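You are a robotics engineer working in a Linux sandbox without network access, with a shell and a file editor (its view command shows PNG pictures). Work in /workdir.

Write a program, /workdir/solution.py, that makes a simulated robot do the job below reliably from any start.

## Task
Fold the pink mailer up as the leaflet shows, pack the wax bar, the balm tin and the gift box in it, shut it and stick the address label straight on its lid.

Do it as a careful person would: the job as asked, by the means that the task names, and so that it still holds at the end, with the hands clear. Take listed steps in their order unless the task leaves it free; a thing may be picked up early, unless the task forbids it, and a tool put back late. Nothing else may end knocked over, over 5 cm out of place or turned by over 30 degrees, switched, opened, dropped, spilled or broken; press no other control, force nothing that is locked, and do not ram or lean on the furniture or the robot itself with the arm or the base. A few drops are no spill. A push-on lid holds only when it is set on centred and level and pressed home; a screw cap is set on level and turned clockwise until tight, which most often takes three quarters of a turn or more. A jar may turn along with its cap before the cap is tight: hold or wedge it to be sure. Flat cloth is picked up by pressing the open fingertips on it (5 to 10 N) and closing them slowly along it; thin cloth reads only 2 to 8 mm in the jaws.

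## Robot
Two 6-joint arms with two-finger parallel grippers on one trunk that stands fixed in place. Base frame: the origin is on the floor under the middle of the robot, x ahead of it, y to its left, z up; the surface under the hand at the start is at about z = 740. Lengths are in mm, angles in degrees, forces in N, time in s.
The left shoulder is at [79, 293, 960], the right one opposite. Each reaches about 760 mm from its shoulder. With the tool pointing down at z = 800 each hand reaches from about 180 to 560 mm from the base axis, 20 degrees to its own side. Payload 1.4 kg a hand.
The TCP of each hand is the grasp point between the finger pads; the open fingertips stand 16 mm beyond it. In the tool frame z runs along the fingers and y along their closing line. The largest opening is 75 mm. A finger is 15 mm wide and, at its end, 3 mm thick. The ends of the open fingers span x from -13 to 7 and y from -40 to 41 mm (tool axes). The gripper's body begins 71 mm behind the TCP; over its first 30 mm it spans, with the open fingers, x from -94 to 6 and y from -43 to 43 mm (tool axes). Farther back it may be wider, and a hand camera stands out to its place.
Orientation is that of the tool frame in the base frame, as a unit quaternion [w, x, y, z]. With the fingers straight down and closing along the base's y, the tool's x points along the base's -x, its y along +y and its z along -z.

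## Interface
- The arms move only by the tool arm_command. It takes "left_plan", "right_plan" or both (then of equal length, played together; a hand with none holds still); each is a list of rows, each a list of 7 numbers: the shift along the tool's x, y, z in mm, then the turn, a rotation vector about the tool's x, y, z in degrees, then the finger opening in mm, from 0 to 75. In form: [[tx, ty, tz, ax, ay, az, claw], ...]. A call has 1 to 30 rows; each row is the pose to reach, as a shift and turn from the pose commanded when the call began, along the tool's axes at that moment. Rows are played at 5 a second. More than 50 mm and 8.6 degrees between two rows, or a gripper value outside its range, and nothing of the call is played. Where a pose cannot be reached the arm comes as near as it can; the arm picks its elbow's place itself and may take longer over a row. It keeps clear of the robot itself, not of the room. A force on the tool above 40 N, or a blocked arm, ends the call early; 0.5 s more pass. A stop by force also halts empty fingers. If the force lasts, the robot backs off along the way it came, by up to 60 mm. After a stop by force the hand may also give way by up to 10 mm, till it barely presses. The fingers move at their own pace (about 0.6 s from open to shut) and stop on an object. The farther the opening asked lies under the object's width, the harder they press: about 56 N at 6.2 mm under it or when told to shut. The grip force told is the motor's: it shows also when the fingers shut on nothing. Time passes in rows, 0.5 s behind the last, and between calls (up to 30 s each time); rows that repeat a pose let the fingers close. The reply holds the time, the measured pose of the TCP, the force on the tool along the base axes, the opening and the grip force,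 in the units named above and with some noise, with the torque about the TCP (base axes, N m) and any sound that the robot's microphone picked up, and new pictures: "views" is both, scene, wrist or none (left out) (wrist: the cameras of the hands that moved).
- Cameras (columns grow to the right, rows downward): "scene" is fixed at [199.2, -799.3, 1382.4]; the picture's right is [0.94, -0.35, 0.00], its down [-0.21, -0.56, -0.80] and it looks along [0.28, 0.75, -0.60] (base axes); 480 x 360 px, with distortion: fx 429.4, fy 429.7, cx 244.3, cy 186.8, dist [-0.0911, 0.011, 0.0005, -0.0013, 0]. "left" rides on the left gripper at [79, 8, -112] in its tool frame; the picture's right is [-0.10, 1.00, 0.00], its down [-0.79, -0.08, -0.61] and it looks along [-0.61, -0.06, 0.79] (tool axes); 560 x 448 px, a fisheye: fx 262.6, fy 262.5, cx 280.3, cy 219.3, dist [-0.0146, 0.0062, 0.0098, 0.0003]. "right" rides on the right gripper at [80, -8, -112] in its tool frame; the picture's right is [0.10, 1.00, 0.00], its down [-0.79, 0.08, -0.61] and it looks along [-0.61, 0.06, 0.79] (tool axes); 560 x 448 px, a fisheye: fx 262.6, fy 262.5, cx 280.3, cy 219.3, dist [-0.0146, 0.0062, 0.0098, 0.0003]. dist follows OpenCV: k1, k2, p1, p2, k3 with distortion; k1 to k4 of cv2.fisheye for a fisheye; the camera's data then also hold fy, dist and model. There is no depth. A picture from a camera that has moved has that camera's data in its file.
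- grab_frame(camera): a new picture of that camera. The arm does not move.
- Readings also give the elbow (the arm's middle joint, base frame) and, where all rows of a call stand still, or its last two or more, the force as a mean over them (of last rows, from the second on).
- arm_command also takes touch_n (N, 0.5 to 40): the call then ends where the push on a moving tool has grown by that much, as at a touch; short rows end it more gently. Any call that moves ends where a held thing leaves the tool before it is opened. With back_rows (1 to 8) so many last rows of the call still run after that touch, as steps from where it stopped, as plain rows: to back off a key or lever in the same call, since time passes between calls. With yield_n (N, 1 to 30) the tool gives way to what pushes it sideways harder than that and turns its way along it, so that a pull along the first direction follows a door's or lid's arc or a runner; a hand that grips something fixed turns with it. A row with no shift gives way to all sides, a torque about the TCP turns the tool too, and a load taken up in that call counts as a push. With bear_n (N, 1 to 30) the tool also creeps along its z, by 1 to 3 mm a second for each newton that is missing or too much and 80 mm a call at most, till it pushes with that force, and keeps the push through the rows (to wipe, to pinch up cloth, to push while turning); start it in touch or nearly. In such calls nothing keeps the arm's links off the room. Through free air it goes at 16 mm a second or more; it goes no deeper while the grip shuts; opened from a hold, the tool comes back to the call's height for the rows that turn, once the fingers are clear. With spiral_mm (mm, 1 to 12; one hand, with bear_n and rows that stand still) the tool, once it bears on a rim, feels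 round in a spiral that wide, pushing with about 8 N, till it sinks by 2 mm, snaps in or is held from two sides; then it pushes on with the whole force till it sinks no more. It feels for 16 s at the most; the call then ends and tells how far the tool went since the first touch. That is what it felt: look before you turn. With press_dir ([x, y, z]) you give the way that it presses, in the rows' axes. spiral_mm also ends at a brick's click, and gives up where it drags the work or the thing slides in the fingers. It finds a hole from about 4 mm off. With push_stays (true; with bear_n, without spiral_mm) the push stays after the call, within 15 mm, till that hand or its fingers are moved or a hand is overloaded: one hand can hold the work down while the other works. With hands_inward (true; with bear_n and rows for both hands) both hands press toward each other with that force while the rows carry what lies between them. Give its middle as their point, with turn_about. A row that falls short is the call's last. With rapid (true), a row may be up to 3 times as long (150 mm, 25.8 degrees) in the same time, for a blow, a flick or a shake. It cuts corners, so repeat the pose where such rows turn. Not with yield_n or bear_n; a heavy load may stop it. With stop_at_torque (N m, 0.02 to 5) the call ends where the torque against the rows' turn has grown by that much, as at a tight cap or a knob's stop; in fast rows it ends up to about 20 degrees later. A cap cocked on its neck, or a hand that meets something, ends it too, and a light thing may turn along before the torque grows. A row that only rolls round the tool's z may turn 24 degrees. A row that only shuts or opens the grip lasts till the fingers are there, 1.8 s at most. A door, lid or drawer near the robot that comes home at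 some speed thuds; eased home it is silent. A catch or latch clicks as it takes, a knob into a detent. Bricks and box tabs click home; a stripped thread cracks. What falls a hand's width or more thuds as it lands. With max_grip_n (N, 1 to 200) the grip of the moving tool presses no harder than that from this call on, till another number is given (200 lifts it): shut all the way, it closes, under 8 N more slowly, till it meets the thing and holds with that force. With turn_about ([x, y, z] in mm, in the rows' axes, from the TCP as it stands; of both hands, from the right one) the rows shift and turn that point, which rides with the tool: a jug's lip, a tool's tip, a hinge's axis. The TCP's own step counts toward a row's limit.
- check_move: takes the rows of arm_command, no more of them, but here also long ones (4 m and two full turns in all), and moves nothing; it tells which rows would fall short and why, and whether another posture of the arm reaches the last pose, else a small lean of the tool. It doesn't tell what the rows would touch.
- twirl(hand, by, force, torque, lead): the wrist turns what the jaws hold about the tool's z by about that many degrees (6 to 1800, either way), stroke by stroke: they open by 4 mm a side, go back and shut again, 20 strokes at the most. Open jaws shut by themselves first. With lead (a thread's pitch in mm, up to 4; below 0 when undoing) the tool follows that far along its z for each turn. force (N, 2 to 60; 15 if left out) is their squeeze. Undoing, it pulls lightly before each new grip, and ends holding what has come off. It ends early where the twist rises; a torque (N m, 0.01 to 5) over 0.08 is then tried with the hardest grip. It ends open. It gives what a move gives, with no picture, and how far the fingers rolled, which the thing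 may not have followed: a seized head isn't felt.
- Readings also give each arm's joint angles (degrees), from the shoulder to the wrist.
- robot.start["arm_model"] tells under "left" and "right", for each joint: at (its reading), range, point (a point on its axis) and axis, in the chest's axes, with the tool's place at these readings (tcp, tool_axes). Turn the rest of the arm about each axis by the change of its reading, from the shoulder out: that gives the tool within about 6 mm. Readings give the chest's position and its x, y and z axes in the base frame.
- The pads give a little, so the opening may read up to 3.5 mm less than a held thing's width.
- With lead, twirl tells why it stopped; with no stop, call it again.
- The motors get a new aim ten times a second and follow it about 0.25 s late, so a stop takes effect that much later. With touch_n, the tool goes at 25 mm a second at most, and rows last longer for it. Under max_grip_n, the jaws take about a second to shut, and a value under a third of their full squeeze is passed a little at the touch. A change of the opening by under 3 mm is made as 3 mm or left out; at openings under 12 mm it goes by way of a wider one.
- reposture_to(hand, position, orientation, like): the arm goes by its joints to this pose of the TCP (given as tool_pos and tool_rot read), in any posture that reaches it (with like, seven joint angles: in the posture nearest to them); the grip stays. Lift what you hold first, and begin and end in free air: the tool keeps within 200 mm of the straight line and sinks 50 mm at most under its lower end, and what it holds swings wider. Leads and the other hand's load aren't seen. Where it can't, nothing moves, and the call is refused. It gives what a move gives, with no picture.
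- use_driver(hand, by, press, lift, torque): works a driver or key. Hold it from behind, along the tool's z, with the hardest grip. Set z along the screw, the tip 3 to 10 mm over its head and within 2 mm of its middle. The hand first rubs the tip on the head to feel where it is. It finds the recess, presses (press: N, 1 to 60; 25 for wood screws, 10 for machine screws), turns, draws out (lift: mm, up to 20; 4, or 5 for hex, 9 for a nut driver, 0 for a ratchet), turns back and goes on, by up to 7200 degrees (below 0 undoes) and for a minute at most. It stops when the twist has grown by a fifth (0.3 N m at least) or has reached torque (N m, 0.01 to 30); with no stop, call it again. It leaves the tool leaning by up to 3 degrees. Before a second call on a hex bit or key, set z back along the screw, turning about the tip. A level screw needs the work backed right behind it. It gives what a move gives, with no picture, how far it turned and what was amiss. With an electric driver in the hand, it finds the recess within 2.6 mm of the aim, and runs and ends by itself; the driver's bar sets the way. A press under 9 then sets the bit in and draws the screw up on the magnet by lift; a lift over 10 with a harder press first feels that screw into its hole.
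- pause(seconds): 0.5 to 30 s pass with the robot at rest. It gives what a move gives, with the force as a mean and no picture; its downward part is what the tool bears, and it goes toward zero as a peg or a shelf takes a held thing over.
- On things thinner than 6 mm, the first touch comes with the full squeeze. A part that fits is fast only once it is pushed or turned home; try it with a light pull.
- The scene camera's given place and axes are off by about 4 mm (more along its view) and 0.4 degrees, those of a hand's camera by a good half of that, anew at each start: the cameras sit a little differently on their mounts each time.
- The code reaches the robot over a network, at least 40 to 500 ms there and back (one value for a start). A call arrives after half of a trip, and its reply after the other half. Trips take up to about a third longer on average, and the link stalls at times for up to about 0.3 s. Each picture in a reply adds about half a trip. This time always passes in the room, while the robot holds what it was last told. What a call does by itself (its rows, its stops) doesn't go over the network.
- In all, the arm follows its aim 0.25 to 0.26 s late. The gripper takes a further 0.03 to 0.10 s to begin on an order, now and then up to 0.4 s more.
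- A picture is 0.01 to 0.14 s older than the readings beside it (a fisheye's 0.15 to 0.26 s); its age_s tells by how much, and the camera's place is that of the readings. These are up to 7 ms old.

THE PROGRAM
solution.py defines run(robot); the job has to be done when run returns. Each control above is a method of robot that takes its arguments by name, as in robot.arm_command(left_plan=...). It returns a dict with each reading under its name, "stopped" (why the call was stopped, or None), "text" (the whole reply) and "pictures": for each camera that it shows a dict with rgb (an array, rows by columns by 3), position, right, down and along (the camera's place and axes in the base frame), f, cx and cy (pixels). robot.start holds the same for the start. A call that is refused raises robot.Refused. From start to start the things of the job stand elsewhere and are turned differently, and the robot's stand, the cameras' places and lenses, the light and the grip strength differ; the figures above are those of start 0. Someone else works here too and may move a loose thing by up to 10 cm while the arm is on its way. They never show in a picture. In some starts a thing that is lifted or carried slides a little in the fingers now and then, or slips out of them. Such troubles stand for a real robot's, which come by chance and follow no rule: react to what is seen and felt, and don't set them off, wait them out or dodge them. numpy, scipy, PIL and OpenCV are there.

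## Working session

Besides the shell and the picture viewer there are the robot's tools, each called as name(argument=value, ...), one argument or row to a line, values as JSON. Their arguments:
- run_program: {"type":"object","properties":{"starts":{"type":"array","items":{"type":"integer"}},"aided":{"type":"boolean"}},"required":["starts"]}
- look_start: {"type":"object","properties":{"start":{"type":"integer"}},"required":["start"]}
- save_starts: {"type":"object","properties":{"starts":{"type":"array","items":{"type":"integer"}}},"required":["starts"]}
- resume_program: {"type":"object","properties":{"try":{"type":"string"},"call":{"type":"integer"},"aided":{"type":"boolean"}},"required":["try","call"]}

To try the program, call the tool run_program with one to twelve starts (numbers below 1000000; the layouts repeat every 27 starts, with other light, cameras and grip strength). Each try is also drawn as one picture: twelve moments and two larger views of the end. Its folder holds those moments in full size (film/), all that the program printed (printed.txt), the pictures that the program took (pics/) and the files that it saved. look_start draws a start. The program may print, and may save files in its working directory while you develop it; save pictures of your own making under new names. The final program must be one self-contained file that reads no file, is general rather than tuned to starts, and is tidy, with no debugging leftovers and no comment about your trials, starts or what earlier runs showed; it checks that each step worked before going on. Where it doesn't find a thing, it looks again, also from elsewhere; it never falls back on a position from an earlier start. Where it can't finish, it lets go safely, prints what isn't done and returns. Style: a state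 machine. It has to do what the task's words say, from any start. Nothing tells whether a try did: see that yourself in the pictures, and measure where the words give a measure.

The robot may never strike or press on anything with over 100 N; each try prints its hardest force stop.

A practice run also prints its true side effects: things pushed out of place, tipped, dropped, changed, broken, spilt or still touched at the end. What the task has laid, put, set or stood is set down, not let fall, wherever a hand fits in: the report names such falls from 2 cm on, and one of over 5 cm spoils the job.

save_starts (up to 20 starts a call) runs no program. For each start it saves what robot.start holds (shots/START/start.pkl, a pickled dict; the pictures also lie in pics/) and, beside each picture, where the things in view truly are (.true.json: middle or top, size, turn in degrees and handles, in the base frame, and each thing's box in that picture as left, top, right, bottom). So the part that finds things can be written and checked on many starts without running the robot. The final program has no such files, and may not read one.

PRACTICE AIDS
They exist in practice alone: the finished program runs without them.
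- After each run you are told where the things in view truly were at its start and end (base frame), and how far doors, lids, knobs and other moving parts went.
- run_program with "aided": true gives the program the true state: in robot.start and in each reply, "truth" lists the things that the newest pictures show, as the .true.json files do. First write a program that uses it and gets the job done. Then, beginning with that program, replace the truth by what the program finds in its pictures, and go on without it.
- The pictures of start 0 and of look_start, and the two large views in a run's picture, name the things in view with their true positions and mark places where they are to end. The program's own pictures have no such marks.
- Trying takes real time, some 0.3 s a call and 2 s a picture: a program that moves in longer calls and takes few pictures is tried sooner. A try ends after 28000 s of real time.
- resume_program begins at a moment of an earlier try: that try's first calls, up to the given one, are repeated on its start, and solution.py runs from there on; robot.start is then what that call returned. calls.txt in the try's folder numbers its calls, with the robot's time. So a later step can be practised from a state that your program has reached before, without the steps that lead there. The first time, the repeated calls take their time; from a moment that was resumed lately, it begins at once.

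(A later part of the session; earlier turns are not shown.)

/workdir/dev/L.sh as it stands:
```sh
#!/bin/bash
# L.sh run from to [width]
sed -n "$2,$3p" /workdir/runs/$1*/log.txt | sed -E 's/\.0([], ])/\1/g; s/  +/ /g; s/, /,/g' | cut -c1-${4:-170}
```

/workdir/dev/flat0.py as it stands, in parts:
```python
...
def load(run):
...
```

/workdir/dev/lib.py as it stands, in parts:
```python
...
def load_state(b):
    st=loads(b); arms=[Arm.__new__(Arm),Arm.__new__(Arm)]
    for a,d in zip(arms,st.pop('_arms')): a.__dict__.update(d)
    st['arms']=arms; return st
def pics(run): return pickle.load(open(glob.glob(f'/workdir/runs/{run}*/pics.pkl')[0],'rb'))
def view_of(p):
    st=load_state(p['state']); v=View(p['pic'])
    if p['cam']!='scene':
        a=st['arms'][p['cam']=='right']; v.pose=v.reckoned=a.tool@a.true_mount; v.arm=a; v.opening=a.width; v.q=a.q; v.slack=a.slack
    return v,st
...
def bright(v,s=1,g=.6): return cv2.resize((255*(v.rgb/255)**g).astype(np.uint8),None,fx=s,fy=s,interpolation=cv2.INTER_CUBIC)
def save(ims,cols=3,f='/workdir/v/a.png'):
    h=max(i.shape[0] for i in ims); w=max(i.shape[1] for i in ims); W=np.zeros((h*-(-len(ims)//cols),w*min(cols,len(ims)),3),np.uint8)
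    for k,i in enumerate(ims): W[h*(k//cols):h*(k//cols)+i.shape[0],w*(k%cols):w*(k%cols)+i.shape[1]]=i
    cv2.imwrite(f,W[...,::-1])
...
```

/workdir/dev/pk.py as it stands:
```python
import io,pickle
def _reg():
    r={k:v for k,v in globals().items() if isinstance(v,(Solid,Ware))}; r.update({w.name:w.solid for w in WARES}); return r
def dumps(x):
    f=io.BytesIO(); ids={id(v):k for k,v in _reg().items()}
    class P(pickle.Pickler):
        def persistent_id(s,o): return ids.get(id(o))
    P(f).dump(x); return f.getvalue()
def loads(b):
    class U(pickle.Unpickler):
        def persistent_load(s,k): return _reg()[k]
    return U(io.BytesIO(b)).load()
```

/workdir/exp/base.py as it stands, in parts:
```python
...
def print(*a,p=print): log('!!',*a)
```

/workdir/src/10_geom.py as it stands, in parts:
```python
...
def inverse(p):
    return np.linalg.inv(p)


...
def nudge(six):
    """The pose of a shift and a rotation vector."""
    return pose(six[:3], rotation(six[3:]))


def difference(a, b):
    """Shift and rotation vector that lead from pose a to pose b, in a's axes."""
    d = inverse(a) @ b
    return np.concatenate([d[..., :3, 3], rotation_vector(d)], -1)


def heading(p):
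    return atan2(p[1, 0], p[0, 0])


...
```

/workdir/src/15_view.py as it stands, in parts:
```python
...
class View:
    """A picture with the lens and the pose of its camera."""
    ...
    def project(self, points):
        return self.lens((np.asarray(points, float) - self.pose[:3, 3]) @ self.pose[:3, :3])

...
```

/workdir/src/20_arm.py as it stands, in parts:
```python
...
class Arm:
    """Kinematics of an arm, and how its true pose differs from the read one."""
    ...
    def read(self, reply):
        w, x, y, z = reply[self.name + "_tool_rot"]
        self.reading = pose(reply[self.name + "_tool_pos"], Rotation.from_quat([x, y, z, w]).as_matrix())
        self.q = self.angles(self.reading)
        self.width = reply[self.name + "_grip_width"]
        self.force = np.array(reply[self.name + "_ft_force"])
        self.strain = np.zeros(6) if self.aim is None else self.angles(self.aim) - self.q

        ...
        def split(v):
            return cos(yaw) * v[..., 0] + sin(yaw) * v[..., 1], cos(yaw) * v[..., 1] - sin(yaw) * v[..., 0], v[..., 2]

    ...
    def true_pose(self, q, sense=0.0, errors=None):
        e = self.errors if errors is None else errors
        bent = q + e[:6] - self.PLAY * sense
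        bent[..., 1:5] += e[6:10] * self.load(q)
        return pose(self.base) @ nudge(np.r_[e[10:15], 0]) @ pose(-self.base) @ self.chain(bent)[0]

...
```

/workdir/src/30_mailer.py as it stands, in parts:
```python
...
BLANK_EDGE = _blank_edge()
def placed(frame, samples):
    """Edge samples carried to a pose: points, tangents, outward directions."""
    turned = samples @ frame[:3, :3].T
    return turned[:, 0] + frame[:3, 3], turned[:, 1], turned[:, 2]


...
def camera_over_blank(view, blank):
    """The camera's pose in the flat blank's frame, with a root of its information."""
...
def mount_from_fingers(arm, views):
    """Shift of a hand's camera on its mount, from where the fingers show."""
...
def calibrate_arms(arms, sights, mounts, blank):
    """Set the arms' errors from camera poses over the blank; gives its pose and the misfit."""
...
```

```bash
cd /workdir && cat src/50_job.py && cat dev/lib.py && dev/L.sh 111_start6 1 30 220
```

```text
# ---------------------------------------------------------------- finding things

CALIBRATION_POSES = [       # place over the blank, yaw, pitch and lean, for the left hand
    (-40, 130, 130, -30, 0, 0), (-80, 20, 110, 15, 20, -20), (-30, -20, 70, -45, 5, 10),
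    (60, 30, 120, -110, 25, 20), (130, 90, 80, -130, 0, 25), (40, 60, 60, -60, 35, -5),
    (-100, 60, 70, -20, -10, -10), (10, 150, 70, -85, 15, 0)]


class Finder(Careful):

    def __init__(self, robot):
        super().__init__(robot)
        self.locked = set()     # the folds that can no longer move
        self.wares = {}         # the wares' poses
        self.packed = set()
        self.label = None       # the label's pose on the feeder
        self.table_edge = None  # the table reaches at least this near
        self.attempt = 0        # how often the present step has failed

    def hand(self, *where, **how):
        """A hand's pose, given in the mailer's frame."""
        return self.box @ hand_pose(*where, **how)

    def lookout(self, arm):
        return self.reachable(arm, self.hand((-25, arm.side * 150, 175), -arm.side * 65, 45))

    def find_mailer(self):
        for x, y, yaw in ((310, 170, -35), (420, 260, -10), (330, 300, 25)):
            for arm in sorted(self.arms, key=lambda arm: arm.side * arm.reading[1, 3]):
                self.reposture(arm, self.reachable(arm, hand_pose((x, arm.side * y, 950), arm.side * yaw, 5)))
            scene = View(self.robot.grab_frame(camera="scene")["pictures"]["scene"])
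            self.box, share = find_blank([scene, *map(self.look, self.arms)])
            log('blank', self.box[:3, 3], heading(self.box), share)
            if share > 0.5:
                return
        raise Trouble("the flat mailer is not to be seen")

    def calibrate(self):
        """Learn where the hands truly are, from how their cameras see the blank."""
        views = {arm: [] for arm in self.arms}
        for arm, other in (self.arms, self.arms[::-1]):
            inward = max(arm.side * self.box[1, 3] - 50, 0)
            for i, (x, y, z, yaw, pitch, lean) in enumerate(CALIBRATION_POSES):
                tool = hand_pose(self.box[:3, 3] + (x, arm.side * (y - inward), z), arm.side * yaw, pitch, arm.side * lean)
                aside = hand_pose((330, other.side * 400, 930), other.side * 10, 10)
                self.swing({arm: self.reachable(arm, tool), other: aside}, {arm: 0 if i % 3 == 2 else 75})
                views[arm].append(self.look(arm))
            self.move(arm, shift(z=70) @ arm.goal)
        self.swing({arm: self.lookout(arm) for arm in self.arms})
        mounts, fits = {}, []
        for arm, seen in views.items():
            seen.append(self.look(arm))
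            fits += [(view, *fit) for view in seen if (fit := camera_over_blank(view, self.box))]
            arm.mount = arm.mount @ nudge(np.mean([difference(arm.mount, view.told_mount) for view in seen], 0))
            mounts[arm] = mount_from_fingers(arm, seen)
        self.box, misfit = calibrate_arms(self.arms, fits, mounts, self.box)
        places = [Tracker([self.sight(arm)], self.box, {}, PANELS).fit(()).box for arm in self.arms]
        log('calibrated', len(fits), misfit, self.box[:3, 3], heading(self.box), difference(*places))
        if len(fits) < 14 or misfit > 1.8 or np.abs(difference(*places)).max() > 8:
            for arm in self.arms:
                arm.errors = Arm.ERROR_MEAN
            raise Trouble("the pictures of the blank do not agree")

    def sight(self, viewer):
        """A new picture from a hand's camera, with all that may hide something in it."""
        solids = [at for arm in self.arms for name, at in arm_solids(arm, arm.tool, arm.width).items()
                  if name not in arm.held and (arm is not viewer or name not in ("camera", "wrist", "wrist motor"))]
        return Sight(self.look(viewer), solids)

    def track(self, unsure=()):
        """See where the mailer stands and how it is folded; the unsure folds may be at any angle."""
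        sights = [self.sight(arm) for arm in self.arms if np.linalg.norm((arm.tool - self.box)[:2, 3]) < 260]
        if not sights:
            raise Trouble("the mailer is out of sight")
        for sight in sights:
            sight.disregard([(CONTENTS, self.box)] * bool(self.packed)
                            + [(solid, arm.tool @ at) for arm in self.arms for solid, at in arm.held.values()])
        fit = Tracker(sights, self.box, self.angles, self.locked).fit(unsure)
        self.tracked(fit)
        if fit.share() < 0.75:
            raise Trouble("the mailer does not look as it should")
        self.box, self.angles, self.touched = fit.box, fit.angles, set()

    def inspect(self, *arms, unsure=()):
        """Take free hands to where they overlook the mailer, and see how it stands."""
        for _ in range(2):
            before = self.box
            for arm in arms:
                if np.abs(difference(arm.goal, self.lookout(arm))).max() > 15:
                    self.reach(arm, self.lookout(arm), 75)
            self.track(unsure)
            if np.abs(difference(before, self.box)).max() < 25:
                return

    def survey(self, arm, *places):
        """Sights of the table round the places, one after the other."""
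        for x, y in places:
            tool = hand_pose((np.clip(x - 40, 280, 480), np.clip(y, -480, 480), TABLE_Z + 190), 0, 10)
            with suppress(NoRoom):
                self.reach(arm, self.reachable(arm, tool), 75)
                yield self.sight(arm)

    def beside_mailer(self, side):
        return [self.box[:2, 3] + (x, side * y) for x, y in ((70, 340), (-50, 300), (160, 380), (40, 470), (-60, 170), (120, 190))]

    def locate(self, sights, ware):
        """Note where a ware lies, if the sights show it."""
        at, match = find_ware(sights, ware)
        if match < 0.45:
            return False
        at, share = fit_outline(sights, ware.colour, ware.coloured, at @ shift(z=-ware.size[2]),
                                (20, 20, 0.5, 0, 0, 0 if ware.round else 15))
        self.located(ware, at, match, share)
        if share < 0.4:
            return False
        self.wares[ware], self.things[ware.name] = at, (ware.solid, at)
        return True

    def find_wares(self, wares, *likely):
        for sight in self.survey(self.left, *likely, *self.beside_mailer(1)):
            wares = [ware for ware in wares if not self.locate([sight], ware)]
            if not wares:
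                return
        raise Trouble(f"the {wares[0].name} is not to be seen")

    def locate_label(self, sight, near):
        """Note where the label lies on the feeder, if the sight shows it near a pose."""
        at, share = fit_outline([sight], paper, LABEL_CORNERS, near, (20, 20, 0.5, 0, 0, 15))
        self.located(None, at, 0, share)
        if share > 0.4:
            self.label = on_table(*at[:2, 3], heading(at), FEEDER_Z)
            self.things.update(feeder=(FEEDER, self.label), label=(LABEL, self.label))
        return share > 0.4

    def find_label(self):
        likely = [] if self.label is None else [self.label[:2, 3] + (40, 0)]
        for sight in self.survey(self.right, *likely, *self.beside_mailer(-1)):
            near, match = find_feeder([sight])
            if match > 1.15 and self.locate_label(sight, near):
                return
        raise Trouble("the label is not to be seen on its feeder")
import glob,pickle,sys,os
os.environ.update(OMP_NUM_THREADS='1',OPENBLAS_NUM_THREADS='1')
exec(''.join(open(f).read() for f in sorted(glob.glob('/workdir/src/*.py'))))
exec(open('/workdir/dev/pk.py').read())
np.set_printoptions(precision=1,suppress=True,linewidth=200)
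log=print
def load_state(b):
    st=loads(b); arms=[Arm.__new__(Arm),Arm.__new__(Arm)]
    for a,d in zip(arms,st.pop('_arms')): a.__dict__.update(d)
    st['arms']=arms; return st
def pics(run): return pickle.load(open(glob.glob(f'/workdir/runs/{run}*/pics.pkl')[0],'rb'))
def view_of(p):
    st=load_state(p['state']); v=View(p['pic'])
    if p['cam']!='scene':
        a=st['arms'][p['cam']=='right']; v.pose=v.reckoned=a.tool@a.true_mount; v.arm=a; v.opening=a.width; v.q=a.q; v.slack=a.slack
    return v,st
def draw_solids(im,v,solids,col,s=1):
    for n,(so,at) in solids.items():
        p=apply(at,so.points); k=apply(inverse(v.pose),p)[:,2]>5
        if k.sum()<3: continue
        h=cv2.convexHull(((v.project(p[k])+.5)*s-.5).astype(np.float32)); cv2.polylines(im,[np.round(h).astype(np.int32)],True,col,1,cv2.LINE_AA)
def bright(v,s=1,g=.6): return cv2.resize((255*(v.rgb/255)**g).astype(np.uint8),None,fx=s,fy=s,interpolation=cv2.INTER_CUBIC)
def save(ims,cols=3,f='/workdir/v/a.png'):
    h=max(i.shape[0] for i in ims); w=max(i.shape[1] for i in ims); W=np.zeros((h*-(-len(ims)//cols),w*min(cols,len(ims)),3),np.uint8)
    for k,i in enumerate(ims): W[h*(k//cols):h*(k//cols)+i.shape[0],w*(k%cols):w*(k%cols)+i.shape[1]]=i
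    cv2.imwrite(f,W[...,::-1])
def why(j,arm,stops):
    an=dict(j.angles); op=arm.opening; o=j.other(arm); out=[]
    for i,s in enumerate(stops):
        an.update(s.angles); op=op if s.opening is None else s.opening; S=arm_solids(arm,s.tool,op); M=mailer_solids(j.box,an); F={k:S.pop(k) for k in list(S) if k[:3] in('tip','fin')}
        q=arm.motor_angles(s.tool); e=np.r_[np.minimum(q-arm.limits[:,0],arm.limits[:,1]-q),q[2]-arm.crook-14]
        g1=gap({**S,**F},{**{'o '+k:v for k,v in arm_solids(o,o.goal,o.opening).items()},**PLATFORM}); g2=gap(S,{**M,**TABLE,**j.things}); g3=gap(F,{**{k:v for k,v in M.items() if k not in s.angles and apply(v[1],v[0].middle)[2]>745},**j.things})
        out+=[(round(3*(e.min()-3)),'joint',int(e.argmin()),i),(round(g1[0]-8),*g1[1:],i),(round(g2[0]),*g2[1:],i),(round(g3[0]+6),*g3[1:],i)]
    seen={}
    for x in sorted(out,key=lambda x:x[0]): seen.setdefault(x[1:3],x)
    return [x for x in seen.values() if x[0]<12][:3]
Arm.held={}
Arm.holding=False
def job_at(run,mark):
    n,st,truth,ang=loads(open(glob.glob(f'/workdir/runs/{run}*/state_{mark}.pkl')[0],'rb').read())
    j=Machine.__new__(Machine); j.__dict__.update(load_state(dumps(st))); j.left,j.right=j.arms; return j
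def job_pic(run,n):
    p=[p for p in pics(run) if p['n']==n][0]
    j=Machine.__new__(Machine); j.__dict__.update(load_state(p['state'])); j.left,j.right=j.arms; return j
def show_moves(j):
    def together(ways,**k):
        for arm,stops in ways.items():
            stops=[s if isinstance(s,Stop) else Stop(s) for s in stops]
            print('   room',why(j,arm,stops))
            for s in stops:
                w=arm.opening if s.opening is None else s.opening
                print(arm.name[0],*apply(inverse(j.box)@s.tool,np.array([HEEL+w/2*Y,HEEL-w/2*Y])).round(),round(w),np.round(s.push,1),round(arm.margin(s.tool)))
            arm.wanted,arm.opening=arm.motor_angles(s.tool),w
    j.together=j.steer=together; j.note=j.call=j.press=j.unpin=j.grip=lambda *a,**k:None
    j.reach=lambda arm,t,w=None: together({arm:[Stop(t,w)]})
blank [ 382. -140. 740.] 27 0.91
calibrated 18 2.21 [ 353.7 -147. 740. ] 24.49 [10.4 -0.9 0. 0. 0. 0.3]
!! Trouble while finding the mailer: the pictures of the blank do not agree.
== mark finding_the_mailer 44 t 75.6
blank [ 382. -136. 740.] 27 0.9
calibrated 18 2.11 [ 353.6 -146.9 740. ] 24.57 [10.4 -0.9 0. 0. 0. 0.3]
!! Trouble while finding the mailer: the pictures of the blank do not agree.
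== mark finding_the_mailer+ 88 t 153.7
blank [ 382. -140. 740.] 27 0.9
calibrated 18 2.15 [ 353.6 -147. 740. ] 24.48 [11. -0.9 0. 0. 0. 0.4]
!! Trouble while finding the mailer: the pictures of the blank do not agree.
!! Not done: finding the mailer,and the steps after it.
== mark None 132 t 232.2
== mark end 132 t 232.2
real 226.96 cpu 6.66 pics 69
```

```bash
cd /workdir && cat src/20_arm.py src/15_view.py && grep -n "def settle" -A22 src/10_geom.py
```

```text
# ---------------------------------------------------------------- one arm

TIP = np.array([0.0, 0.0, 15.2])        # end of the shut fingers, tool frame
DOWN = pose(axes=np.diag([-1.0, 1.0, -1.0]))


def hand_pose(point, yaw=0.0, pitch=0.0, lean=0.0, at=TIP):
    """Tool pose that puts the tool point `at` on `point`.

    At zero angles the fingers point down and the camera looks along +x.
    pitch swings the fingers ahead, lean swings them to the left.
    """
    return (pose(point) @ turn(Z, yaw) @ turn(X, lean) @ turn(Y, -pitch)
            @ DOWN @ pose(-np.asarray(at, float)))


class Arm:
    """Kinematics of an arm, and how its true pose differs from the read one."""

    contact = TIP       # where the hand bears on things
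    JOINTS = [0, 1, 3, 4, 5, 6]
    STIFFNESS = np.radians([80, 80, 80, 10, 10, 10])         # N m for each degree
    PLAY = np.array([0.19, 0.08, 0.02, 0.1, 0.19, 0.2])      # lag behind the motor
    FLEX = np.array([0.06, 0.06, 0.06, 0.1, 0.1, 0.1])       # bend of a link for each degree of its motor
    # Errors: joint zeros, flex per N m, base shift and tilt, camera mount.
    ERROR_MEAN = np.r_[0, 0, 0, 1, 0, 0, 0.045, 0.04, 0.6, 0.55, 6, 0, -4, 0, -0.5, np.zeros(6)]
    ERROR_SPREAD = np.r_[1, 1, 1, 3, 3, 3, 0.04, 0.04, 0.3, 0.3, 12, 12, 8, 0.6, 0.6,
                         2.5, 2.5, 2.5, 0.25, 0.25, 0.25]

    def __init__(self, name, start):
        self.name = name
        self.side = 1 if name == "left" else -1
        model = start["arm_model"][name]
        at = np.array(model["at"])[self.JOINTS]
        points = np.array(model["point"])[self.JOINTS] + start["chest position"]
        axes = np.array(model["axis"])[self.JOINTS]
        self.limits = np.array(model["range"])[self.JOINTS]
        self.base = np.r_[points[0, :2], points[1, 2]]
        wrist = points[4] + axes[4] * (axes[4] @ (points[3] - points[4]))
        self.lengths = np.linalg.norm(np.diff([self.base, *points[1:4], wrist], axis=0), axis=1)
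        forearm = points[3] - points[2]
        self.crook = at[1] + at[2] - atan2(np.hypot(*forearm[:2]), forearm[2])
        self.to_tcp = np.array(model["tool_axes"]) @ (np.add(model["tcp"], start["chest position"]) - wrist)
        self.errors = self.ERROR_MEAN.copy()
        self.aim = None                  # the pose that the motors were last told
        self.read(start)
        self.aim = self.reading
        self.wanted = self.q.copy()      # the motor angles that this aim is meant to give
        self.sense = np.zeros(6)         # the way that each joint was last driven
        self.push = np.zeros(3)          # the force that the fingertips are to exert
        self.held = {}                   # the solid that the hand carries, with its pose in the tool's frame
        self.holding = None              # the part by which the hand keeps the mailer in place
        self.upright = None              # its pose on an ear that it holds, were that ear's wall upright
        self.lags = []                   # lags seen at the ends of free moves
        self.drag, self.sag = np.ones(6), np.zeros(6)
        self.opening = min(self.width, 75.0)
        self.mount = inverse(self.reading) @ View(start["pictures"][name]).pose

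    def read(self, reply):
        w, x, y, z = reply[self.name + "_tool_rot"]
        self.reading = pose(reply[self.name + "_tool_pos"], Rotation.from_quat([x, y, z, w]).as_matrix())
        self.q = self.angles(self.reading)
        self.width = reply[self.name + "_grip_width"]
        self.force = np.array(reply[self.name + "_ft_force"])
        self.strain = np.zeros(6) if self.aim is None else self.angles(self.aim) - self.q

    def chain(self, q):
        """Tool pose, and the places of shoulder, elbow and the two wrist joints."""
        q = np.asarray(q, float)[..., None]
        yaw = -self.side * q[..., 0, :]
        ahead, left = cos(yaw) * X + sin(yaw) * Y, cos(yaw) * Y - sin(yaw) * X
        upper, fore, hand = np.moveaxis(np.cumsum(q[..., 1:4, :], -2), -2, 0)
        links = [ahead] + [sin(a) * ahead + cos(a) * Z for a in (upper, fore - self.crook, hand)]
        places = self.base + np.cumsum([n * link for n, link in zip(self.lengths, links)], 0)
        back = cos(hand) * ahead - sin(hand) * Z
        swing, roll = self.side * (q[..., 4, :] - 90), -self.side * q[..., 5, :]
        z = cos(swing) * links[3] + sin(swing) * left
        across = cos(swing) * left - sin(swing) * links[3]
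        tool = np.zeros(q.shape[:-2] + (4, 4))
        tool[..., :3, :3] = np.stack([cos(roll) * back + sin(roll) * across,
                                      cos(roll) * across - sin(roll) * back, z], -1)
        tool[..., :3, 3] = places[3] + tool[..., :3, :3] @ self.to_tcp
        tool[..., 3, 3] = 1
        return tool, places

    def angles(self, tool):
        """Joint angles of a tool pose; out of reach the elbow comes out straight."""
        x, z = tool[..., :3, 0], tool[..., :3, 2]
        wrist = tool[..., :3, 3] - tool[..., :3, :3] @ self.to_tcp - self.base
        yaw = atan2(wrist[..., 1], wrist[..., 0])

        def split(v):
            return cos(yaw) * v[..., 0] + sin(yaw) * v[..., 1], cos(yaw) * v[..., 1] - sin(yaw) * v[..., 0], v[..., 2]

        z_ahead, z_left, z_up = split(z)
        x_ahead, x_left, x_up = split(x)
        hand = 180 - atan2(z_ahead, -z_up)
        swing = atan2(z_left, np.hypot(z_ahead, z_up))
        roll = atan2(cos(swing) * x_left - sin(swing) * (sin(hand) * x_ahead + cos(hand) * x_up),
                     cos(hand) * x_ahead - sin(hand) * x_up)
        offset, upper, fore, last = self.lengths
        out = split(wrist)[0] - offset - last * sin(hand)
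        up = wrist[..., 2] - last * cos(hand)
        bend = np.degrees(np.arccos(np.clip((out**2 + up**2 - upper**2 - fore**2) / (2 * upper * fore), -1, 1)))
        shoulder = atan2(out, up) - atan2(fore * sin(bend), upper + fore * cos(bend))
        elbow = bend + self.crook
        return np.stack([-self.side * yaw, shoulder, elbow, hand - shoulder - elbow,
                         90 + self.side * swing, -self.side * roll], -1)

    def load(self, q):
        """Rough torque of the arm's own weight on the four middle joints (N m)."""
        upper, fore, hand = np.moveaxis(np.cumsum(q[..., 1:4], -1), -1, 0)
        swing = q[..., 4] - 90
        wrist = sin(hand) * (0.96 + 0.43 * cos(swing))
        elbow = wrist + 4.85 * sin(fore - self.crook)
        return np.stack([elbow + 8.25 * sin(upper), elbow, wrist, 0.43 * cos(hand) * sin(swing)], -1)

    def friction(self, q):
        """How far (degrees) each joint usually lags behind its aim."""
        lag = np.zeros(q.shape) + [0.4, 0.1, 0.1, 0.55, 0.75, 0.6]
        lag[..., 1:5] += [0.135, 0.17, 0.3, 0.3] * np.abs(self.load(q))
        return lag

    def learn_friction(self, moved):
        """After a gentle stop in free air: fit each joint's lag as sense * drag + sag."""
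        self.lags.append((self.sense * moved, 1.0 * moved, self.strain / self.friction(self.q)))
        for joint, rows in enumerate(np.transpose(self.lags, (2, 0, 1))):
            rows = np.vstack([rows, (1, 0, 1), (0, 1.5, 0)])
            self.drag[joint], self.sag[joint] = np.linalg.lstsq(rows[:, :2], rows[:, 2], rcond=None)[0]

    def levers(self, q):
        """Torque on each joint (N m) for each newton on the fingertips."""
        tips = self.chain(q[..., None, :] + np.vstack([np.zeros(6), np.eye(6) * 0.01]))[0] @ np.r_[self.contact, 1]
        return np.degrees(tips[..., 1:, :3] - tips[..., :1, :3]) / 10

    def compliance(self):
        """How far (mm) the fingertips give for each newton."""
        levers = self.levers(self.q)
        return np.radians(1000) * levers.T @ (levers * ((1 + self.FLEX) / self.STIFFNESS)[:, None])

    def true_pose(self, q, sense=0.0, errors=None):
        e = self.errors if errors is None else errors
        bent = q + e[:6] - self.PLAY * sense
        bent[..., 1:5] += e[6:10] * self.load(q)
        return pose(self.base) @ nudge(np.r_[e[10:15], 0]) @ pose(-self.base) @ self.chain(bent)[0]

    def motor_angles(self, tool):
        """Motor angles that bring the tool truly to a pose."""
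        target = tool
        for _ in range(3):
            q = self.angles(target)
            target = self.chain(q)[0] @ inverse(self.true_pose(q)) @ tool
        return self.angles(target)

    def margin(self, tool):
        """How far (degrees) the joints stay from their ends at these poses."""
        q = self.motor_angles(np.asarray(tool))
        ends = np.minimum(q - self.limits[:, 0], self.limits[:, 1] - q).min(-1)
        return np.minimum(ends, q[..., 2] - self.crook - 14)

    @property
    def slack(self):
        return np.clip(self.strain / self.friction(self.q), -1, 1)

    @property
    def tool(self):
        """Where the tool truly is."""
        loaded = self.strain - self.slack * self.friction(self.q)
        return self.true_pose(self.q - self.FLEX * loaded, self.slack)

    @property
    def goal(self):
        """Where the tool was last meant to be."""
        return self.true_pose(self.wanted)

    @property
    def true_mount(self):
        return pose(self.errors[15:18]) @ self.mount @ pose(axes=rotation(self.errors[18:]))

    def aims(self, q, pushes):
        """Motor aims for a run of wanted angles and forces; each joint is led by its friction."""
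        q, pushes = np.vstack([self.wanted, q]), np.vstack([self.push, pushes])
        loaded = q + np.einsum("nji,ni->nj", self.levers(q), pushes) * (1 + self.FLEX) / self.STIFFNESS
        senses = []
        for change in np.diff(loaded, axis=0):
            self.sense = np.clip(self.sense + change / 0.1, -1, 1)
            senses.append(self.sense)
        self.wanted, self.push = q[-1], pushes[-1]
        lead = self.friction(q[1:]) * (self.drag * senses + self.sag) + self.PLAY * senses
        return self.chain(loaded[1:] + lead)[0]

# ---------------------------------------------------------------- pictures

class View:
    """A picture with the lens and the pose of its camera."""

    def __init__(self, picture):
        self.rgb = np.asarray(picture["rgb"], np.float32)
        u, _, v = np.linalg.svd(np.array([picture["right"], picture["down"], picture["along"]], float).T)
        self.pose = pose(picture["position"], u @ v)
        self.focal = np.array([picture["f"], picture.get("fy", picture["f"])])
        self.centre = np.array([picture["cx"], picture["cy"]])
        self.k = np.r_[np.asarray(picture.get("dist", []), float), np.zeros(5)]
        self.fisheye = picture.get("model") == "fisheye"
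        red, green, blue = np.moveaxis(self.rgb, -1, 0)
        self.light = (red + green + blue) / 3
        self.pink = (red + blue - 2 * green) / (3 * self.light + 30)

    def lens(self, points):
        """Pixels of points given in the camera's frame."""
        k = self.k
        if self.fisheye:
            radius = np.hypot(points[..., 0], points[..., 1]) + 1e-9
            angle = np.arctan2(radius, points[..., 2])
            s = np.minimum(angle, 1.6)**2
            gain = angle * (1 + s * (k[0] + s * (k[1] + s * (k[2] + s * k[3])))) / radius
            return points[..., :2] * gain[..., None] * self.focal + self.centre
        x, y = np.moveaxis(points[..., :2] / np.maximum(points[..., 2:], 1e-3), -1, 0)
        s = np.minimum(x * x + y * y, 2)
        gain = 1 + s * (k[0] + s * (k[1] + s * k[4]))
        return np.stack([x * gain + 2 * k[2] * x * y + k[3] * (s + 2 * x * x),
                         y * gain + 2 * k[3] * x * y + k[2] * (s + 2 * y * y)], -1) * self.focal + self.centre

    def project(self, points):
        return self.lens((np.asarray(points, float) - self.pose[:3, 3]) @ self.pose[:3, :3])

    def rays(self, pixels):
        """Directions in the base frame that pixels look along."""
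        guess = (np.asarray(pixels, float) - self.centre) / self.focal
        for _ in range(8):
            if self.fisheye:
                angle = np.linalg.norm(guess, axis=-1, keepdims=True) + 1e-9
                ray = np.concatenate([guess * np.sin(angle) / angle, np.cos(angle)], -1)
            else:
                ray = np.concatenate([guess, np.ones_like(guess[..., :1])], -1)
            guess = guess + (pixels - self.lens(ray)) / self.focal
        return unit(ray) @ self.pose[:3, :3].T


def sample(image, pixels, outside=np.nan):
    return map_coordinates(image, [pixels[..., 1], pixels[..., 0]], order=1, cval=outside)


def edge_normals(view, points, along, outward):
    """Pixels of points on edges, and the edges' outward normals in the picture."""
    pixels = view.project(points)
    normals = unit(view.project(points + 0.5 * along) - pixels)[:, ::-1] * [1, -1]
    sign = np.sign(((view.project(points + 0.5 * outward) - pixels) * normals).sum(1))
    return pixels, normals * sign[:, None]


def across(pixels, normals, reach):
    """Pixels at half-pixel steps along the normals."""
    return pixels[:, None] + normals[:, None] * np.arange(-reach - 3, reach + 3.1, 0.5)[:, None]


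def fall(profiles):
    """How much the values fall at each place of the profiles."""
    weights = [-0.08, -0.17, -0.27, -0.29, -0.19, 0, 0.19, 0.29, 0.27, 0.17, 0.08]
    count = profiles.shape[1] - 10
    return -np.nan_to_num(sum(w * profiles[:, i:i + count] for i, w in enumerate(weights)))


def strongest(scores):
    """Offset (pixels) and height of the highest peak in each row."""
    before, here, after = scores[:, :-2], scores[:, 1:-1], scores[:, 2:]
    peaks = np.where((here >= before) & (here > after), here, 0)
    at = np.arange(len(scores)), peaks.argmax(1)
    fine = 0.5 * (after[at] - before[at]) / np.maximum(2 * here[at] - before[at] - after[at], 1e-9)
    return (at[1] + np.clip(fine, -1, 1) - (here.shape[1] - 1) / 2) / 2, peaks[at]


def find_flat(votes, layers, z, yaws, cell=4.0):
    """Where a flat pattern matches the votes of some pictures best, and how well.

    votes holds pairs of a view and an image; layers holds pairs of outlines and their value.
    """
    half = int(max(np.linalg.norm(np.vstack(outlines)[:, :2], axis=1).max() for outlines, _ in layers) / cell) + 1
    xs, ys = [np.arange(low - half * cell, high + half * cell, cell) for low, high in ((170, 760), (-620, 620))]
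    grid = np.stack([*np.meshgrid(xs, ys, indexing="ij"), np.full((len(xs), len(ys)), z)], -1)
    plan = np.clip(sum(sample(image, view.project(grid), 0) for view, image in votes), -1, 1).astype(np.float32)
    matches = []
    for yaw in yaws:
        shape = np.zeros((2 * half + 1, 2 * half + 1), np.float32)
        for outlines, value in layers:
            for outline in outlines:
                cv2.fillPoly(shape, [np.round(apply(turn(Z, yaw), outline)[:, 1::-1] / cell + half).astype(np.int32)], value)
        _, score, _, (j, i) = cv2.minMaxLoc(cv2.matchTemplate(plan, shape, cv2.TM_CCORR))
        matches.append((on_table(xs[i + half], ys[j + half], yaw, z), score / shape[shape > 0].sum()))
    return max(matches, key=lambda match: match[1])


def settle(residuals, start, mean, spread, scale, rounds=3):
    """Robust least squares with a prior; gives the values and their information."""
    x = np.array(start, float)
    prior = 1 / np.asarray(spread, float)**2
    for _ in range(rounds):
        e = residuals(x)
        slopes = np.stack([(residuals(x + d) - e) / 0.01 for d in np.eye(len(x)) * 0.01], 1)
        weighted = slopes.T / (1 + (e / scale)**2)
        information = weighted @ slopes + np.diag(prior)
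        x -= np.linalg.solve(information, weighted @ e + prior * (x - mean))
    return x, information
```

```bash
cd /workdir && grep -n "def look" -A14 src/40_motion.py && cat > dev/t50.py <<'EOF'
exec(open('/workdir/dev/lib.py').read())
run=sys.argv[1]
P=pics(run)
print([(p['n'],p['cam'][0]) for p in P[:26]])
print([ (t['name'],t.get('middle'),t.get('turn')) for t in P[0]['truth'] if 'floor' in t['name'] or t['name']=='mailer'] if isinstance(P[0]['truth'],list) else type(P[0]['truth']))
print(P[0].keys())
EOF
python3 dev/t50.py 111_start6; sed -n 1,200p dev/devlib.py | grep -n "def \|truth" | head -50
```

```text
56:    def look(self, arm):
57-        view = View(self.robot.grab_frame(camera=arm.name)["pictures"][arm.name])
58-        view.arm, view.q, view.slack, view.opening = arm, arm.q, arm.slack, arm.width
59-        view.told_mount = inverse(arm.reading) @ view.pose
60-        view.pose = view.reckoned = arm.tool @ arm.true_mount
61-        return view
62-
63-    def set_aim(self, arm, aim):
64-        """Give the motors an aim outright, or the nearest that they accept; after this it is known exactly."""
65-        for part in (0, 0.15, 0.3, 0.6, 1):
66-            arm.aim = between(aim, arm.reading, part)
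67-            x, y, z, w = Rotation.from_matrix(arm.aim[:3, :3]).as_quat().tolist()
68-            with suppress(self.robot.Refused):
69-                return self.call("reposture_to", hand=arm.name, position=arm.aim[:3, 3].tolist(),
70-                                 orientation=[w, x, y, z], like=np.insert(arm.angles(arm.aim), 2, 0).tolist())
[(3, 's'), (4, 'l'), (5, 'r'), (7, 'l'), (9, 'l'), (11, 'l'), (13, 'l'), (15, 'l'), (17, 'l'), (19, 'l'), (21, 'l'), (24, 'r'), (26, 'r'), (28, 'r'), (30, 'r'), (32, 'r'), (34, 'r'), (36, 'r'), (38, 'r'), (41, 'l'), (42, 'r'), (43, 'l'), (44, 'r'), (47, 's'), (48, 'l'), (49, 'r')]
<class 'dict'>
dict_keys(['n', 'cam', 'pic', 'truth', 'ang', 'fresh', 'state'])
5:def log(*a,print=print):
11:    def __init__(s,robot,n=0):
12:        s.r=robot; s.start=robot.start; s.Refused=robot.Refused; s.n=n; s.truth={}; s.ang={}; s.job=None; s.fresh=[]; s.take(robot.start); s.pics=[]
13:    def take(s,r):
15:        for t in r.get('truth',[]):
16:            s.truth[t['name']]=t; k=NAMES.get(t['name'][12:])
21:                    a=np.array(s.truth['pink mailer '+k]['axis'])*(1 if k[0]=='l' else -1); s.ang[w]=float(atan2(abs(a[2]),np.sign(a[0])*np.hypot(a[0],a[1]))); s.fresh.append(w); s.truth.pop(f'pink mailer {w} wall',0)
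22:    def __getattr__(s,n):
23:        def f(**kw):
31:                s.pics.append(dict(n=s.n,cam=c,pic=p,truth=dict(s.truth),ang=dict(s.ang),fresh=s.fresh,state=j and dumps(state_of(j))))
34:def state_of(j):
37:def mark(j,name):
40:    open(f'state_{name}.pkl','wb').write(dumps((j.robot.n,state_of(j),j.robot.truth,j.robot.ang))); log('== mark',name,j.robot.n,'t',j.reply.get('clock'))
41:def short(k): return ''.join(w[0].upper() for w in k.split()) if ' ' in k else k
42:def show(j,tag='',pic=None):
45:    m=r.truth.get('pink mailer',{}); B=inverse(j.box)
48:def run(robot):
51:        n,st,truth,ang=loads(zlib.decompress(base64.b64decode(RESUME))); rec=Rec(robot,n); rec.truth={**truth,**rec.truth}; rec.ang={**ang,**rec.ang}
63:def moved(a):
68:    """truth in place of the tracker"""
70:    def roomiest(j,arm,way,*ch,**kw):
78:    def observe(j,*arms,tag=''):
81:            j.look(a); seen.update({k:t for n,t in r.truth.items() for k in [NAMES.get(n[12:])] if k in r.fresh})
82:        if not arms: seen={k:t for n,t in r.truth.items() for k in [NAMES.get(n[12:])] if k in r.fresh}
93:    def true_at(j,name):
94:        t=j.robot.truth[name]; return j.gauge@on_table(*t['centre'][:2],t['yaw'],t['foot_top_z'][0])
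95:    def show_wares(j):
96:        for w in WARES: a=inverse(j.box)@j.true_at(w.name); log('    ',w.name,a[:3,3],heading(a),j.robot.truth[w.name]['tilt'])
97:    def note(j,tag=''):
100:        m=r.truth.get('pink mailer',{}); m=(m.get('centre'),m.get('yaw',-90)+90,m.get('tilt'))
104:            t=r.truth.get(w.name)
108:def I(v): return '('+','.join(str(int(round(x))) for x in v)+')'
109:def true_box(seen,angles):
118:def why(j,arm,stops):
```

```bash
cd /workdir && cat > dev/t50.py <<'EOF'
exec(open('/workdir/dev/lib.py').read())
def calib_views(run):
    P=[p for p in pics(run)]
    first=[i for i,p in enumerate(P) if p['cam']=='scene'][0]
    P=P[first+3:first+3+18]
    st=load_state(P[0]['state']); arms=st['arms']; box=st['box']
    views={a:[] for a in arms}
    for p in P:
        v,s=view_of(p); v.told_mount=inverse(v.arm.reading)@View(p['pic']).pose
        v.arm=arms[p['cam']=='right']; views[v.arm].append(v)
    m=P[-1]['truth']['pink mailer']
    return arms,views,box,m
if __name__=='__main__':
  for run in sys.argv[1:]:
    arms,views,box,m=calib_views(run)
    print(run,m.get('centre'),m.get('yaw')+90, box[:3,3],heading(box))
    fits=[];mounts={}
    for arm,seen in views.items():
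        fits += [(view, *fit) for view in seen if (fit := camera_over_blank(view, box))]
        arm.mount = arm.mount @ nudge(np.mean([difference(arm.mount, view.told_mount) for view in seen], 0))
        mounts[arm] = mount_from_fingers(arm, seen)
    b,mis=calibrate_arms(arms,fits,mounts,box)
    print(b[:3,3],heading(b),mis)
    for a in arms: print(a.name,a.errors.round(2),mounts[a])
    for view,camera,root in fits:
        expected = view.arm.true_pose(view.q, view.slack) @ view.arm.true_mount
        d=difference(b @ camera, expected); print(view.arm.name[0],d,(root@d), view.slack)
EOF
python3 dev/t50.py 111_start6 111_start4
```

```text
111_start6 [373.0, -148.0, 741.0] 25.0 [ 382. -140.  740.] 26.999999999999996
[ 353.7 -147.   740. ] 24.4935685413238 2.213258180054711
left [ 0.5  0.  -0.3  2.   0.4 -2.8  0.   0.   0.4  0.4 -9.1  0.5 -5.1  0.3 -0.9 -0.1  0.8  0.1 -0.3 -0.1 -0. ] [0.4 0.9 0.4]
right [-0.6 -2.   3.   8.3 -2.2 -1.3  0.1  0.   0.2  0.4 22.7 -0.1 -4.8 -0.2  0.1 -5.5  2.7  2.  -0.2  0.3 -0.2] [-3.9  2.1  1.3]
l [ 0.5 -0.8  0.2 -0.1 -0.2  0.1] [ 0.4 -0.7  0.2 -0.7 -1.4  0.6] [ 1.   0.9 -1.   0.7  1.   1. ]
l [-0.2  0.1 -0.5  0.  -0.2  0.2] [-0.6  0.3 -1.3  0.2 -1.4  1.7] [ 0.7 -1.   0.7 -0.9  0.9  1. ]
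l [-0.2 -0.4  0.6 -0.2  0.1 -0.1] [ 0.1 -0.5  1.6 -1.5  0.8 -0.8] [-0.6  0.7 -0.7  0.7 -0.7 -1. ]
l [ 0.   0.4 -0.   0.1  0.2 -0.2] [ 0.7  0.9  0.2  1.1  1.9 -1.3] [-0.6 -1.   0.1 -0.2 -0.9 -1. ]
l [-1.1 -2.1  0.1 -0.3  0.2 -0.2] [-0.8 -2.1  0.7 -1.8  1.6 -1.8] [-0.5  0.8  0.1 -1.   1.  -1. ]
l [ 0.4  0.4  0.8 -0.  -0.2  0.2] [ 0.8  1.1  2.  -0.2 -1.2  1.9] [ 0.7 -1.   0.5 -0.7 -1.   1. ]
l [-1.3 -0.1  0.3  0.1  0.1  0.2] [-1.6 -0.4  0.1  0.8 -0.   1.2] [ 0.6  0.9 -1.   0.9 -0.5  1. ]
l [-0.3  0.1 -0.5  0.1  0.3 -0.2] [-0.2  0.1 -1.3  1.1  2.6 -2.2] [-0.2 -1.   1.  -1.   0.7 -1. ]
l [ 0.8 -0.3 -1.3  0.  -0.1  0. ] [ 1.1 -0.5 -2.6  0.2 -0.5  0.1] [ 1.  -1.   0.8 -1.   1.   0.8]
r [ 0.2 -0.4  1.2  0.1  0.   0. ] [ 0.7 -0.8  2.7  0.3  0.2  0.1] [ 1.   0.9 -1.   0.8  0.7  0.4]
r [-1.  -1.3 -2.2 -0.4 -0.1 -0.4] [-3.2 -1.1 -5.1 -3.5 -0.5 -3.1] [ 1.  -1.   0.9 -1.   1.   1. ]
r [ 3.1  0.2 -1.5  0.1 -0.1  0.3] [ 6.   0.3 -3.1  0.4 -0.8  2.4] [ 1.   0.9 -1.   0.7  1.  -0.9]
r [ 1.5  1.1 -0.   0.2 -0.2 -0. ] [ 0.8  1.2 -0.5  1.5 -0.6 -0.4] [-1.  -1.   0.6 -0.7 -1.  -1. ]
r [ 0.2 -3.6 -0.5 -0.2 -0.1  0.1] [-0.1 -6.9 -1.  -1.3 -1.1  0.8] [-0.5  0.9  0.8 -1.   1.  -1. ]
r [-1.6  2.   0.7  0.   0.1 -0.3] [-3.   4.2  1.6  0.4  0.9 -2.8] [-0.8 -1.   0.9 -1.  -1.   1. ]
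r [0.3 0.5 0.7 0.1 0.2 0.1] [0.8 0.6 2.  0.7 1.1 0.9] [ 1.   0.8 -0.8  1.   1.   1. ]
r [ 0.2  0.4 -0.2  0.1 -0.2  0.1] [-0.1  0.4 -0.8  0.6 -1.3  0.6] [-0.9 -1.   0.5 -0.9 -0.9 -1. ]
r [-10.7  -1.8  -0.4  -0.2   0.1   0.2] [-15.1  -2.4  -0.3  -1.4   0.9   1.4] [-0.8  0.8 -0.9  1.  -1.  -0.9]
111_start4 [452.0, -150.0, 741.0] 4.0 [ 458. -148.  740.] 0.0
[ 447.1 -153.5  740. ] 3.1546034753580927 0.9209556449522125
left [ 0.1  0.6 -0.8  3.7 -1.3  0.7  0.   0.   0.3  0.4  9.3  0.9 -7.   0.2 -1.4 -0.3 -0.5 -1.1 -0.   0.1  0.2] [ 0.7 -0.2 -1.1]
right [ 0.3 -1.   0.8  1.2  1.7  2.2  0.1  0.1  0.4  0.4  3.3 -0.6 -6.3  0.  -1.1 -3.8  2.3  3.8  0.2  0.1  0. ] [-2.6  2.1  3.4]
l [-0.  -0.4  0.1 -0.1  0.   0.2] [ 0.2 -0.3  0.2 -0.4 -0.2  1.5] [ 0.7  0.9 -1.   1.   0.4  0.9]
l [-0.5 -0.2 -0.3 -0.1 -0.   0.1] [-0.4 -0.3 -0.7 -0.6 -0.2  1.3] [ 1.  -1.   0.3 -0.5  1.   1. ]
l [-0.1 -0.2  0.1 -0.1 -0.1 -0.1] [-0.7 -0.1  0.6 -0.2 -0.8 -0.6] [ 1.   0.6 -0.1  0.5  0.8 -1. ]
l [ 0.2  1.  -0.   0.   0.1 -0.1] [ 0.6  2.1 -0.   0.5  0.6 -0.7] [-1.  -1.   0.9  0.1 -1.  -1. ]
l [ 0.3 -0.9  0.6 -0.  -0.  -0. ] [ 0.5 -1.5  1.4 -0.3 -0.3 -0.4] [-1.   0.7 -0.2 -0.3  1.  -0.8]
l [ 1.5  0.4  0.2  0.1 -0.1  0. ] [ 2.9  0.6  0.4  0.9 -0.6  0.4] [-0.9 -1.   1.  -1.  -0.7  1. ]
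l [-1.1 -0.6  0.3 -0.  -0.1 -0. ] [-2.4 -0.9  0.6 -0.3 -0.4 -0.3] [ 0.9  0.5 -0.   0.6  0.7  1. ]
l [-0.2 -0.5 -0.6 -0.   0.1 -0. ] [-0.2 -0.9 -1.3 -0.3  0.9 -0.4] [-1.  -1.   0.6 -0.7  0.4 -1. ]
l [-0.  -0.1 -0.9 -0.   0.1 -0.1] [-0.  -0.  -1.8 -0.4  1.2 -0.8] [ 0.9  0.9 -0.6 -1.  -1.  -1. ]
r [-0.   0.4 -0.1  0.1 -0.1  0.1] [-0.4  0.4 -0.3  0.3 -0.9  0.9] [ 0.8  0.8 -0.7  0.3  0.6 -0.8]
r [-0.7 -0.7 -0.5 -0.   0.2 -0.1] [-1.1 -1.3 -1.  -0.4  1.5 -1.2] [ 0.7 -1.   0.7 -1.   0.7  1. ]
r [ 1.2  0.8  1.4 -0.  -0.2 -0.1] [ 0.7  1.7  2.2 -0.3 -1.1 -0.6] [ 0.7  0.9 -1.   0.8  0.8 -1. ]
r [-0.1 -0.2 -0.  -0.   0.   0. ] [ 0.1 -0.2 -0.1 -0.   0.1  0.1] [-0.9 -1.   0.9 -1.  -1.  -1. ]
r [ 0.5 -1.7 -0.3 -0.2 -0.2  0.3] [-0.1 -2.1 -0.3 -1.4 -1.3  2.2] [-0.6  0.9 -0.8 -1.   1.  -1. ]
r [ 0.1  0.6  0.1 -0.   0.  -0. ] [ 0.2  1.2  0.3 -0.   0.1 -0.2] [-0.8 -1.   0.9 -1.  -0.9  1. ]
r [ 0.6  0.1 -0.2  0.2  0.  -0. ] [ 1.1 -0.5 -0.1  1.5  0.3 -0.2] [ 0.5  0.8 -0.9  0.7  0.7  1. ]
r [-0.4 -0.1 -0.   0.  -0.1 -0.1] [-1.  -0.2 -0.2  0.2 -0.5 -0.5] [-1.  -1.   0.7 -0.7 -0.9 -1. ]
r [-0.1 -0.2 -0.8 -0.   0.   0. ] [ 0.2 -0.1 -1.4 -0.1  0.2  0.3] [-1.  -1.   0.8 -1.  -1.  -1. ]
```

```bash
cd /workdir && cat > dev/t51.py <<'EOF'
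exec(open('/workdir/dev/lib.py').read())
for f in sorted(glob.glob('/workdir/shots/*/start.pkl'),key=lambda f:int(f.split('/')[-2])):
    s=pickle.load(open(f,'rb'))
    print(f.split('/')[-2],end=' ')
    for n in ('left','right'):
        a=Arm(n,s); print(round(a.crook,2),a.lengths,a.to_tcp,(a.q-np.array(s[n+'_joint angles'])[a.JOINTS]).round(1).max(),end=' | ')
    print()
EOF
python3 dev/t51.py
```

```text
0 13.77 [ 20.  264.  252.3  74. ] [ 44.1   0.  166.3] 0.1 | 13.76 [ 20.  264.  252.2  74. ] [ 44.    0.1 166.3] 0.1 | 
1 13.77 [ 20.  264.  252.2  74. ] [ 43.9  -0.  166.3] 0.1 | 13.76 [ 20.  264.  252.2  74. ] [ 44.   -0.1 166.3] 0.1 | 
2 13.76 [ 20.  264.  252.2  74.1] [ 43.9  -0.  166.3] 0.2 | 13.77 [ 20.  264.  252.2  74.1] [ 43.9   0.  166.3] 0.1 | 
3 13.77 [ 20.  264.  252.3  74. ] [ 44.    0.  166.3] 0.1 | 13.76 [ 20.  264.  252.2  74. ] [ 43.9  -0.  166.3] 0.1 | 
4 13.74 [ 20.  264.  252.2  73.9] [ 43.9   0.  166.3] -0.0 | 13.76 [ 20.  264.  252.3  74. ] [ 44.    0.  166.2] 0.1 | 
5 13.75 [ 20.  264.  252.2  74. ] [ 44.   -0.1 166.2] 0.1 | 13.76 [ 20.  264.  252.3  74. ] [ 44.   -0.  166.3] 0.1 | 
6 13.76 [ 20.  264.  252.2  74.1] [ 44.   -0.  166.3] 0.1 | 13.75 [ 20.  264.  252.2  74. ] [ 44.1   0.  166.4] 0.1 | 
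7 13.75 [ 20.  264.  252.2  74. ] [ 44.    0.1 166.3] 0.1 | 13.77 [ 19.9 264.  252.3  74. ] [ 44.    0.1 166.3] 0.0 | 
8 13.74 [ 20.  264.  252.2  73.9] [ 44.1  -0.  166.3] -0.0 | 13.75 [ 20.  264.  252.3  74. ] [ 44.   -0.  166.2] 0.1 | 
9 13.76 [ 20.  263.9 252.3  73.9] [ 44.   -0.  166.4] 0.1 | 13.76 [ 20.  264.  252.2  74. ] [ 44.   -0.  166.3] 0.2 | 
10 13.76 [ 20.  264.  252.3  74. ] [ 44.    0.  166.3] -0.0 | 13.76 [ 20.  264.  252.2  74. ] [ 44.    0.1 166.3] 0.2 | 
11 13.76 [ 20.  264.  252.2  74. ] [ 44.    0.  166.3] 0.1 | 13.74 [ 20.  264.1 252.2  74. ] [ 44.    0.  166.3] 0.1 | 
12 13.77 [ 20.  264.  252.2  74. ] [ 43.9  -0.1 166.2] 0.1 | 13.75 [ 20.  264.  252.2  73.9] [ 43.9   0.  166.3] 0.1 | 
13 13.75 [ 20.  264.  252.2  74. ] [ 44.   -0.1 166.3] 0.1 | 13.76 [ 20.  264.  252.3  74. ] [ 44.1  -0.  166.2] 0.1 | 
14 13.76 [ 20.  264.  252.2  74. ] [ 44.   -0.  166.3] -0.0 | 13.75 [ 20.  264.  252.2  73.9] [ 44.   -0.  166.3] 0.1 | 
15 13.76 [ 20.  264.  252.2  74.1] [ 44.   -0.  166.3] 0.1 | 13.76 [ 20.  264.  252.2  74. ] [ 44.   -0.  166.3] 0.1 | 
16 13.78 [ 20.  264.  252.3  74. ] [ 44.   -0.  166.3] 0.1 | 13.76 [ 20.  264.  252.3  74. ] [ 44.   -0.  166.3] 0.1 | 
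17 13.76 [ 20.  264.  252.2  74.1] [ 43.9   0.  166.3] 0.1 | 13.76 [ 20.  264.  252.2  74. ] [ 44.    0.  166.3] 0.1 | 
18 13.75 [ 20.  264.  252.2  74. ] [ 44.   -0.1 166.3] 0.0 | 13.76 [ 20.  264.  252.2  74. ] [ 44.    0.  166.3] 0.0 | 
19 13.76 [ 20.  264.  252.2  74. ] [ 44.    0.  166.3] 0.1 | 13.76 [ 20.  263.9 252.2  73.9] [ 43.9   0.  166.3] 0.1 | 
```

```bash
cd /workdir && cat > dev/t52.py <<'EOF'
__name__='x'
exec(open('/workdir/dev/t50.py').read())
arms,views,box,m=calib_views('111_start6')
ims=[]
for v in views[arms[1]]:
    f=camera_over_blank(v,box)
    print(v.q, difference(v.reckoned,v.pose))
    im=bright(v)
    for p in v.project(placed(box,BLANK_EDGE)[0]): cv2.circle(im,tuple(np.round(p).astype(int)),1,(0,255,0),-1)
    ims.append(im)
save([ims[i] for i in (1,4,8)],3)
EOF
python3 dev/t52.py
```

```text
[ 24.4  19.2 103.3  55.7  90.2  -5.2] [-21.3  23.3   3.8   8.2   5.4  -0.1]
[ 41.   -0.7 135.6  17.   95.9  57.7] [-18.7  18.5  22.9   8.   -0.9  -5.4]
[ 47.9  38.3  88.2  48.  100.    1.7] [-35.8   9.8   2.6   8.1   5.8  -2. ]
[ 26.1  19.9 108.2  27.6  67.1 -83.3] [ -9.3 -21.8   6.4  -3.3   7.2   5.8]
[  21.4   28.4  108.1   18.7   82.4 -106.7] [ -8.6 -21.5  19.   -6.2   7.2   2.7]
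[ 19.9  24.2 117.9  10.4  64.5 -32.4] [-14.2   0.6   5.3   4.6   5.8   5.8]
[ 32.4  29.3 106.9  50.8  78.1  10.6] [-18.2  29.7  -6.4   9.1   2.   -0.3]
[ 16.1  21.4 113.7  38.   75.5 -68. ] [-19.7  -1.7   6.8  -0.    8.5   4.9]
[ -12.9   28.3   85.3   78.9   46.6 -110.7] [-11.4   1.4  23.   -4.8   2.9   6.6]
```

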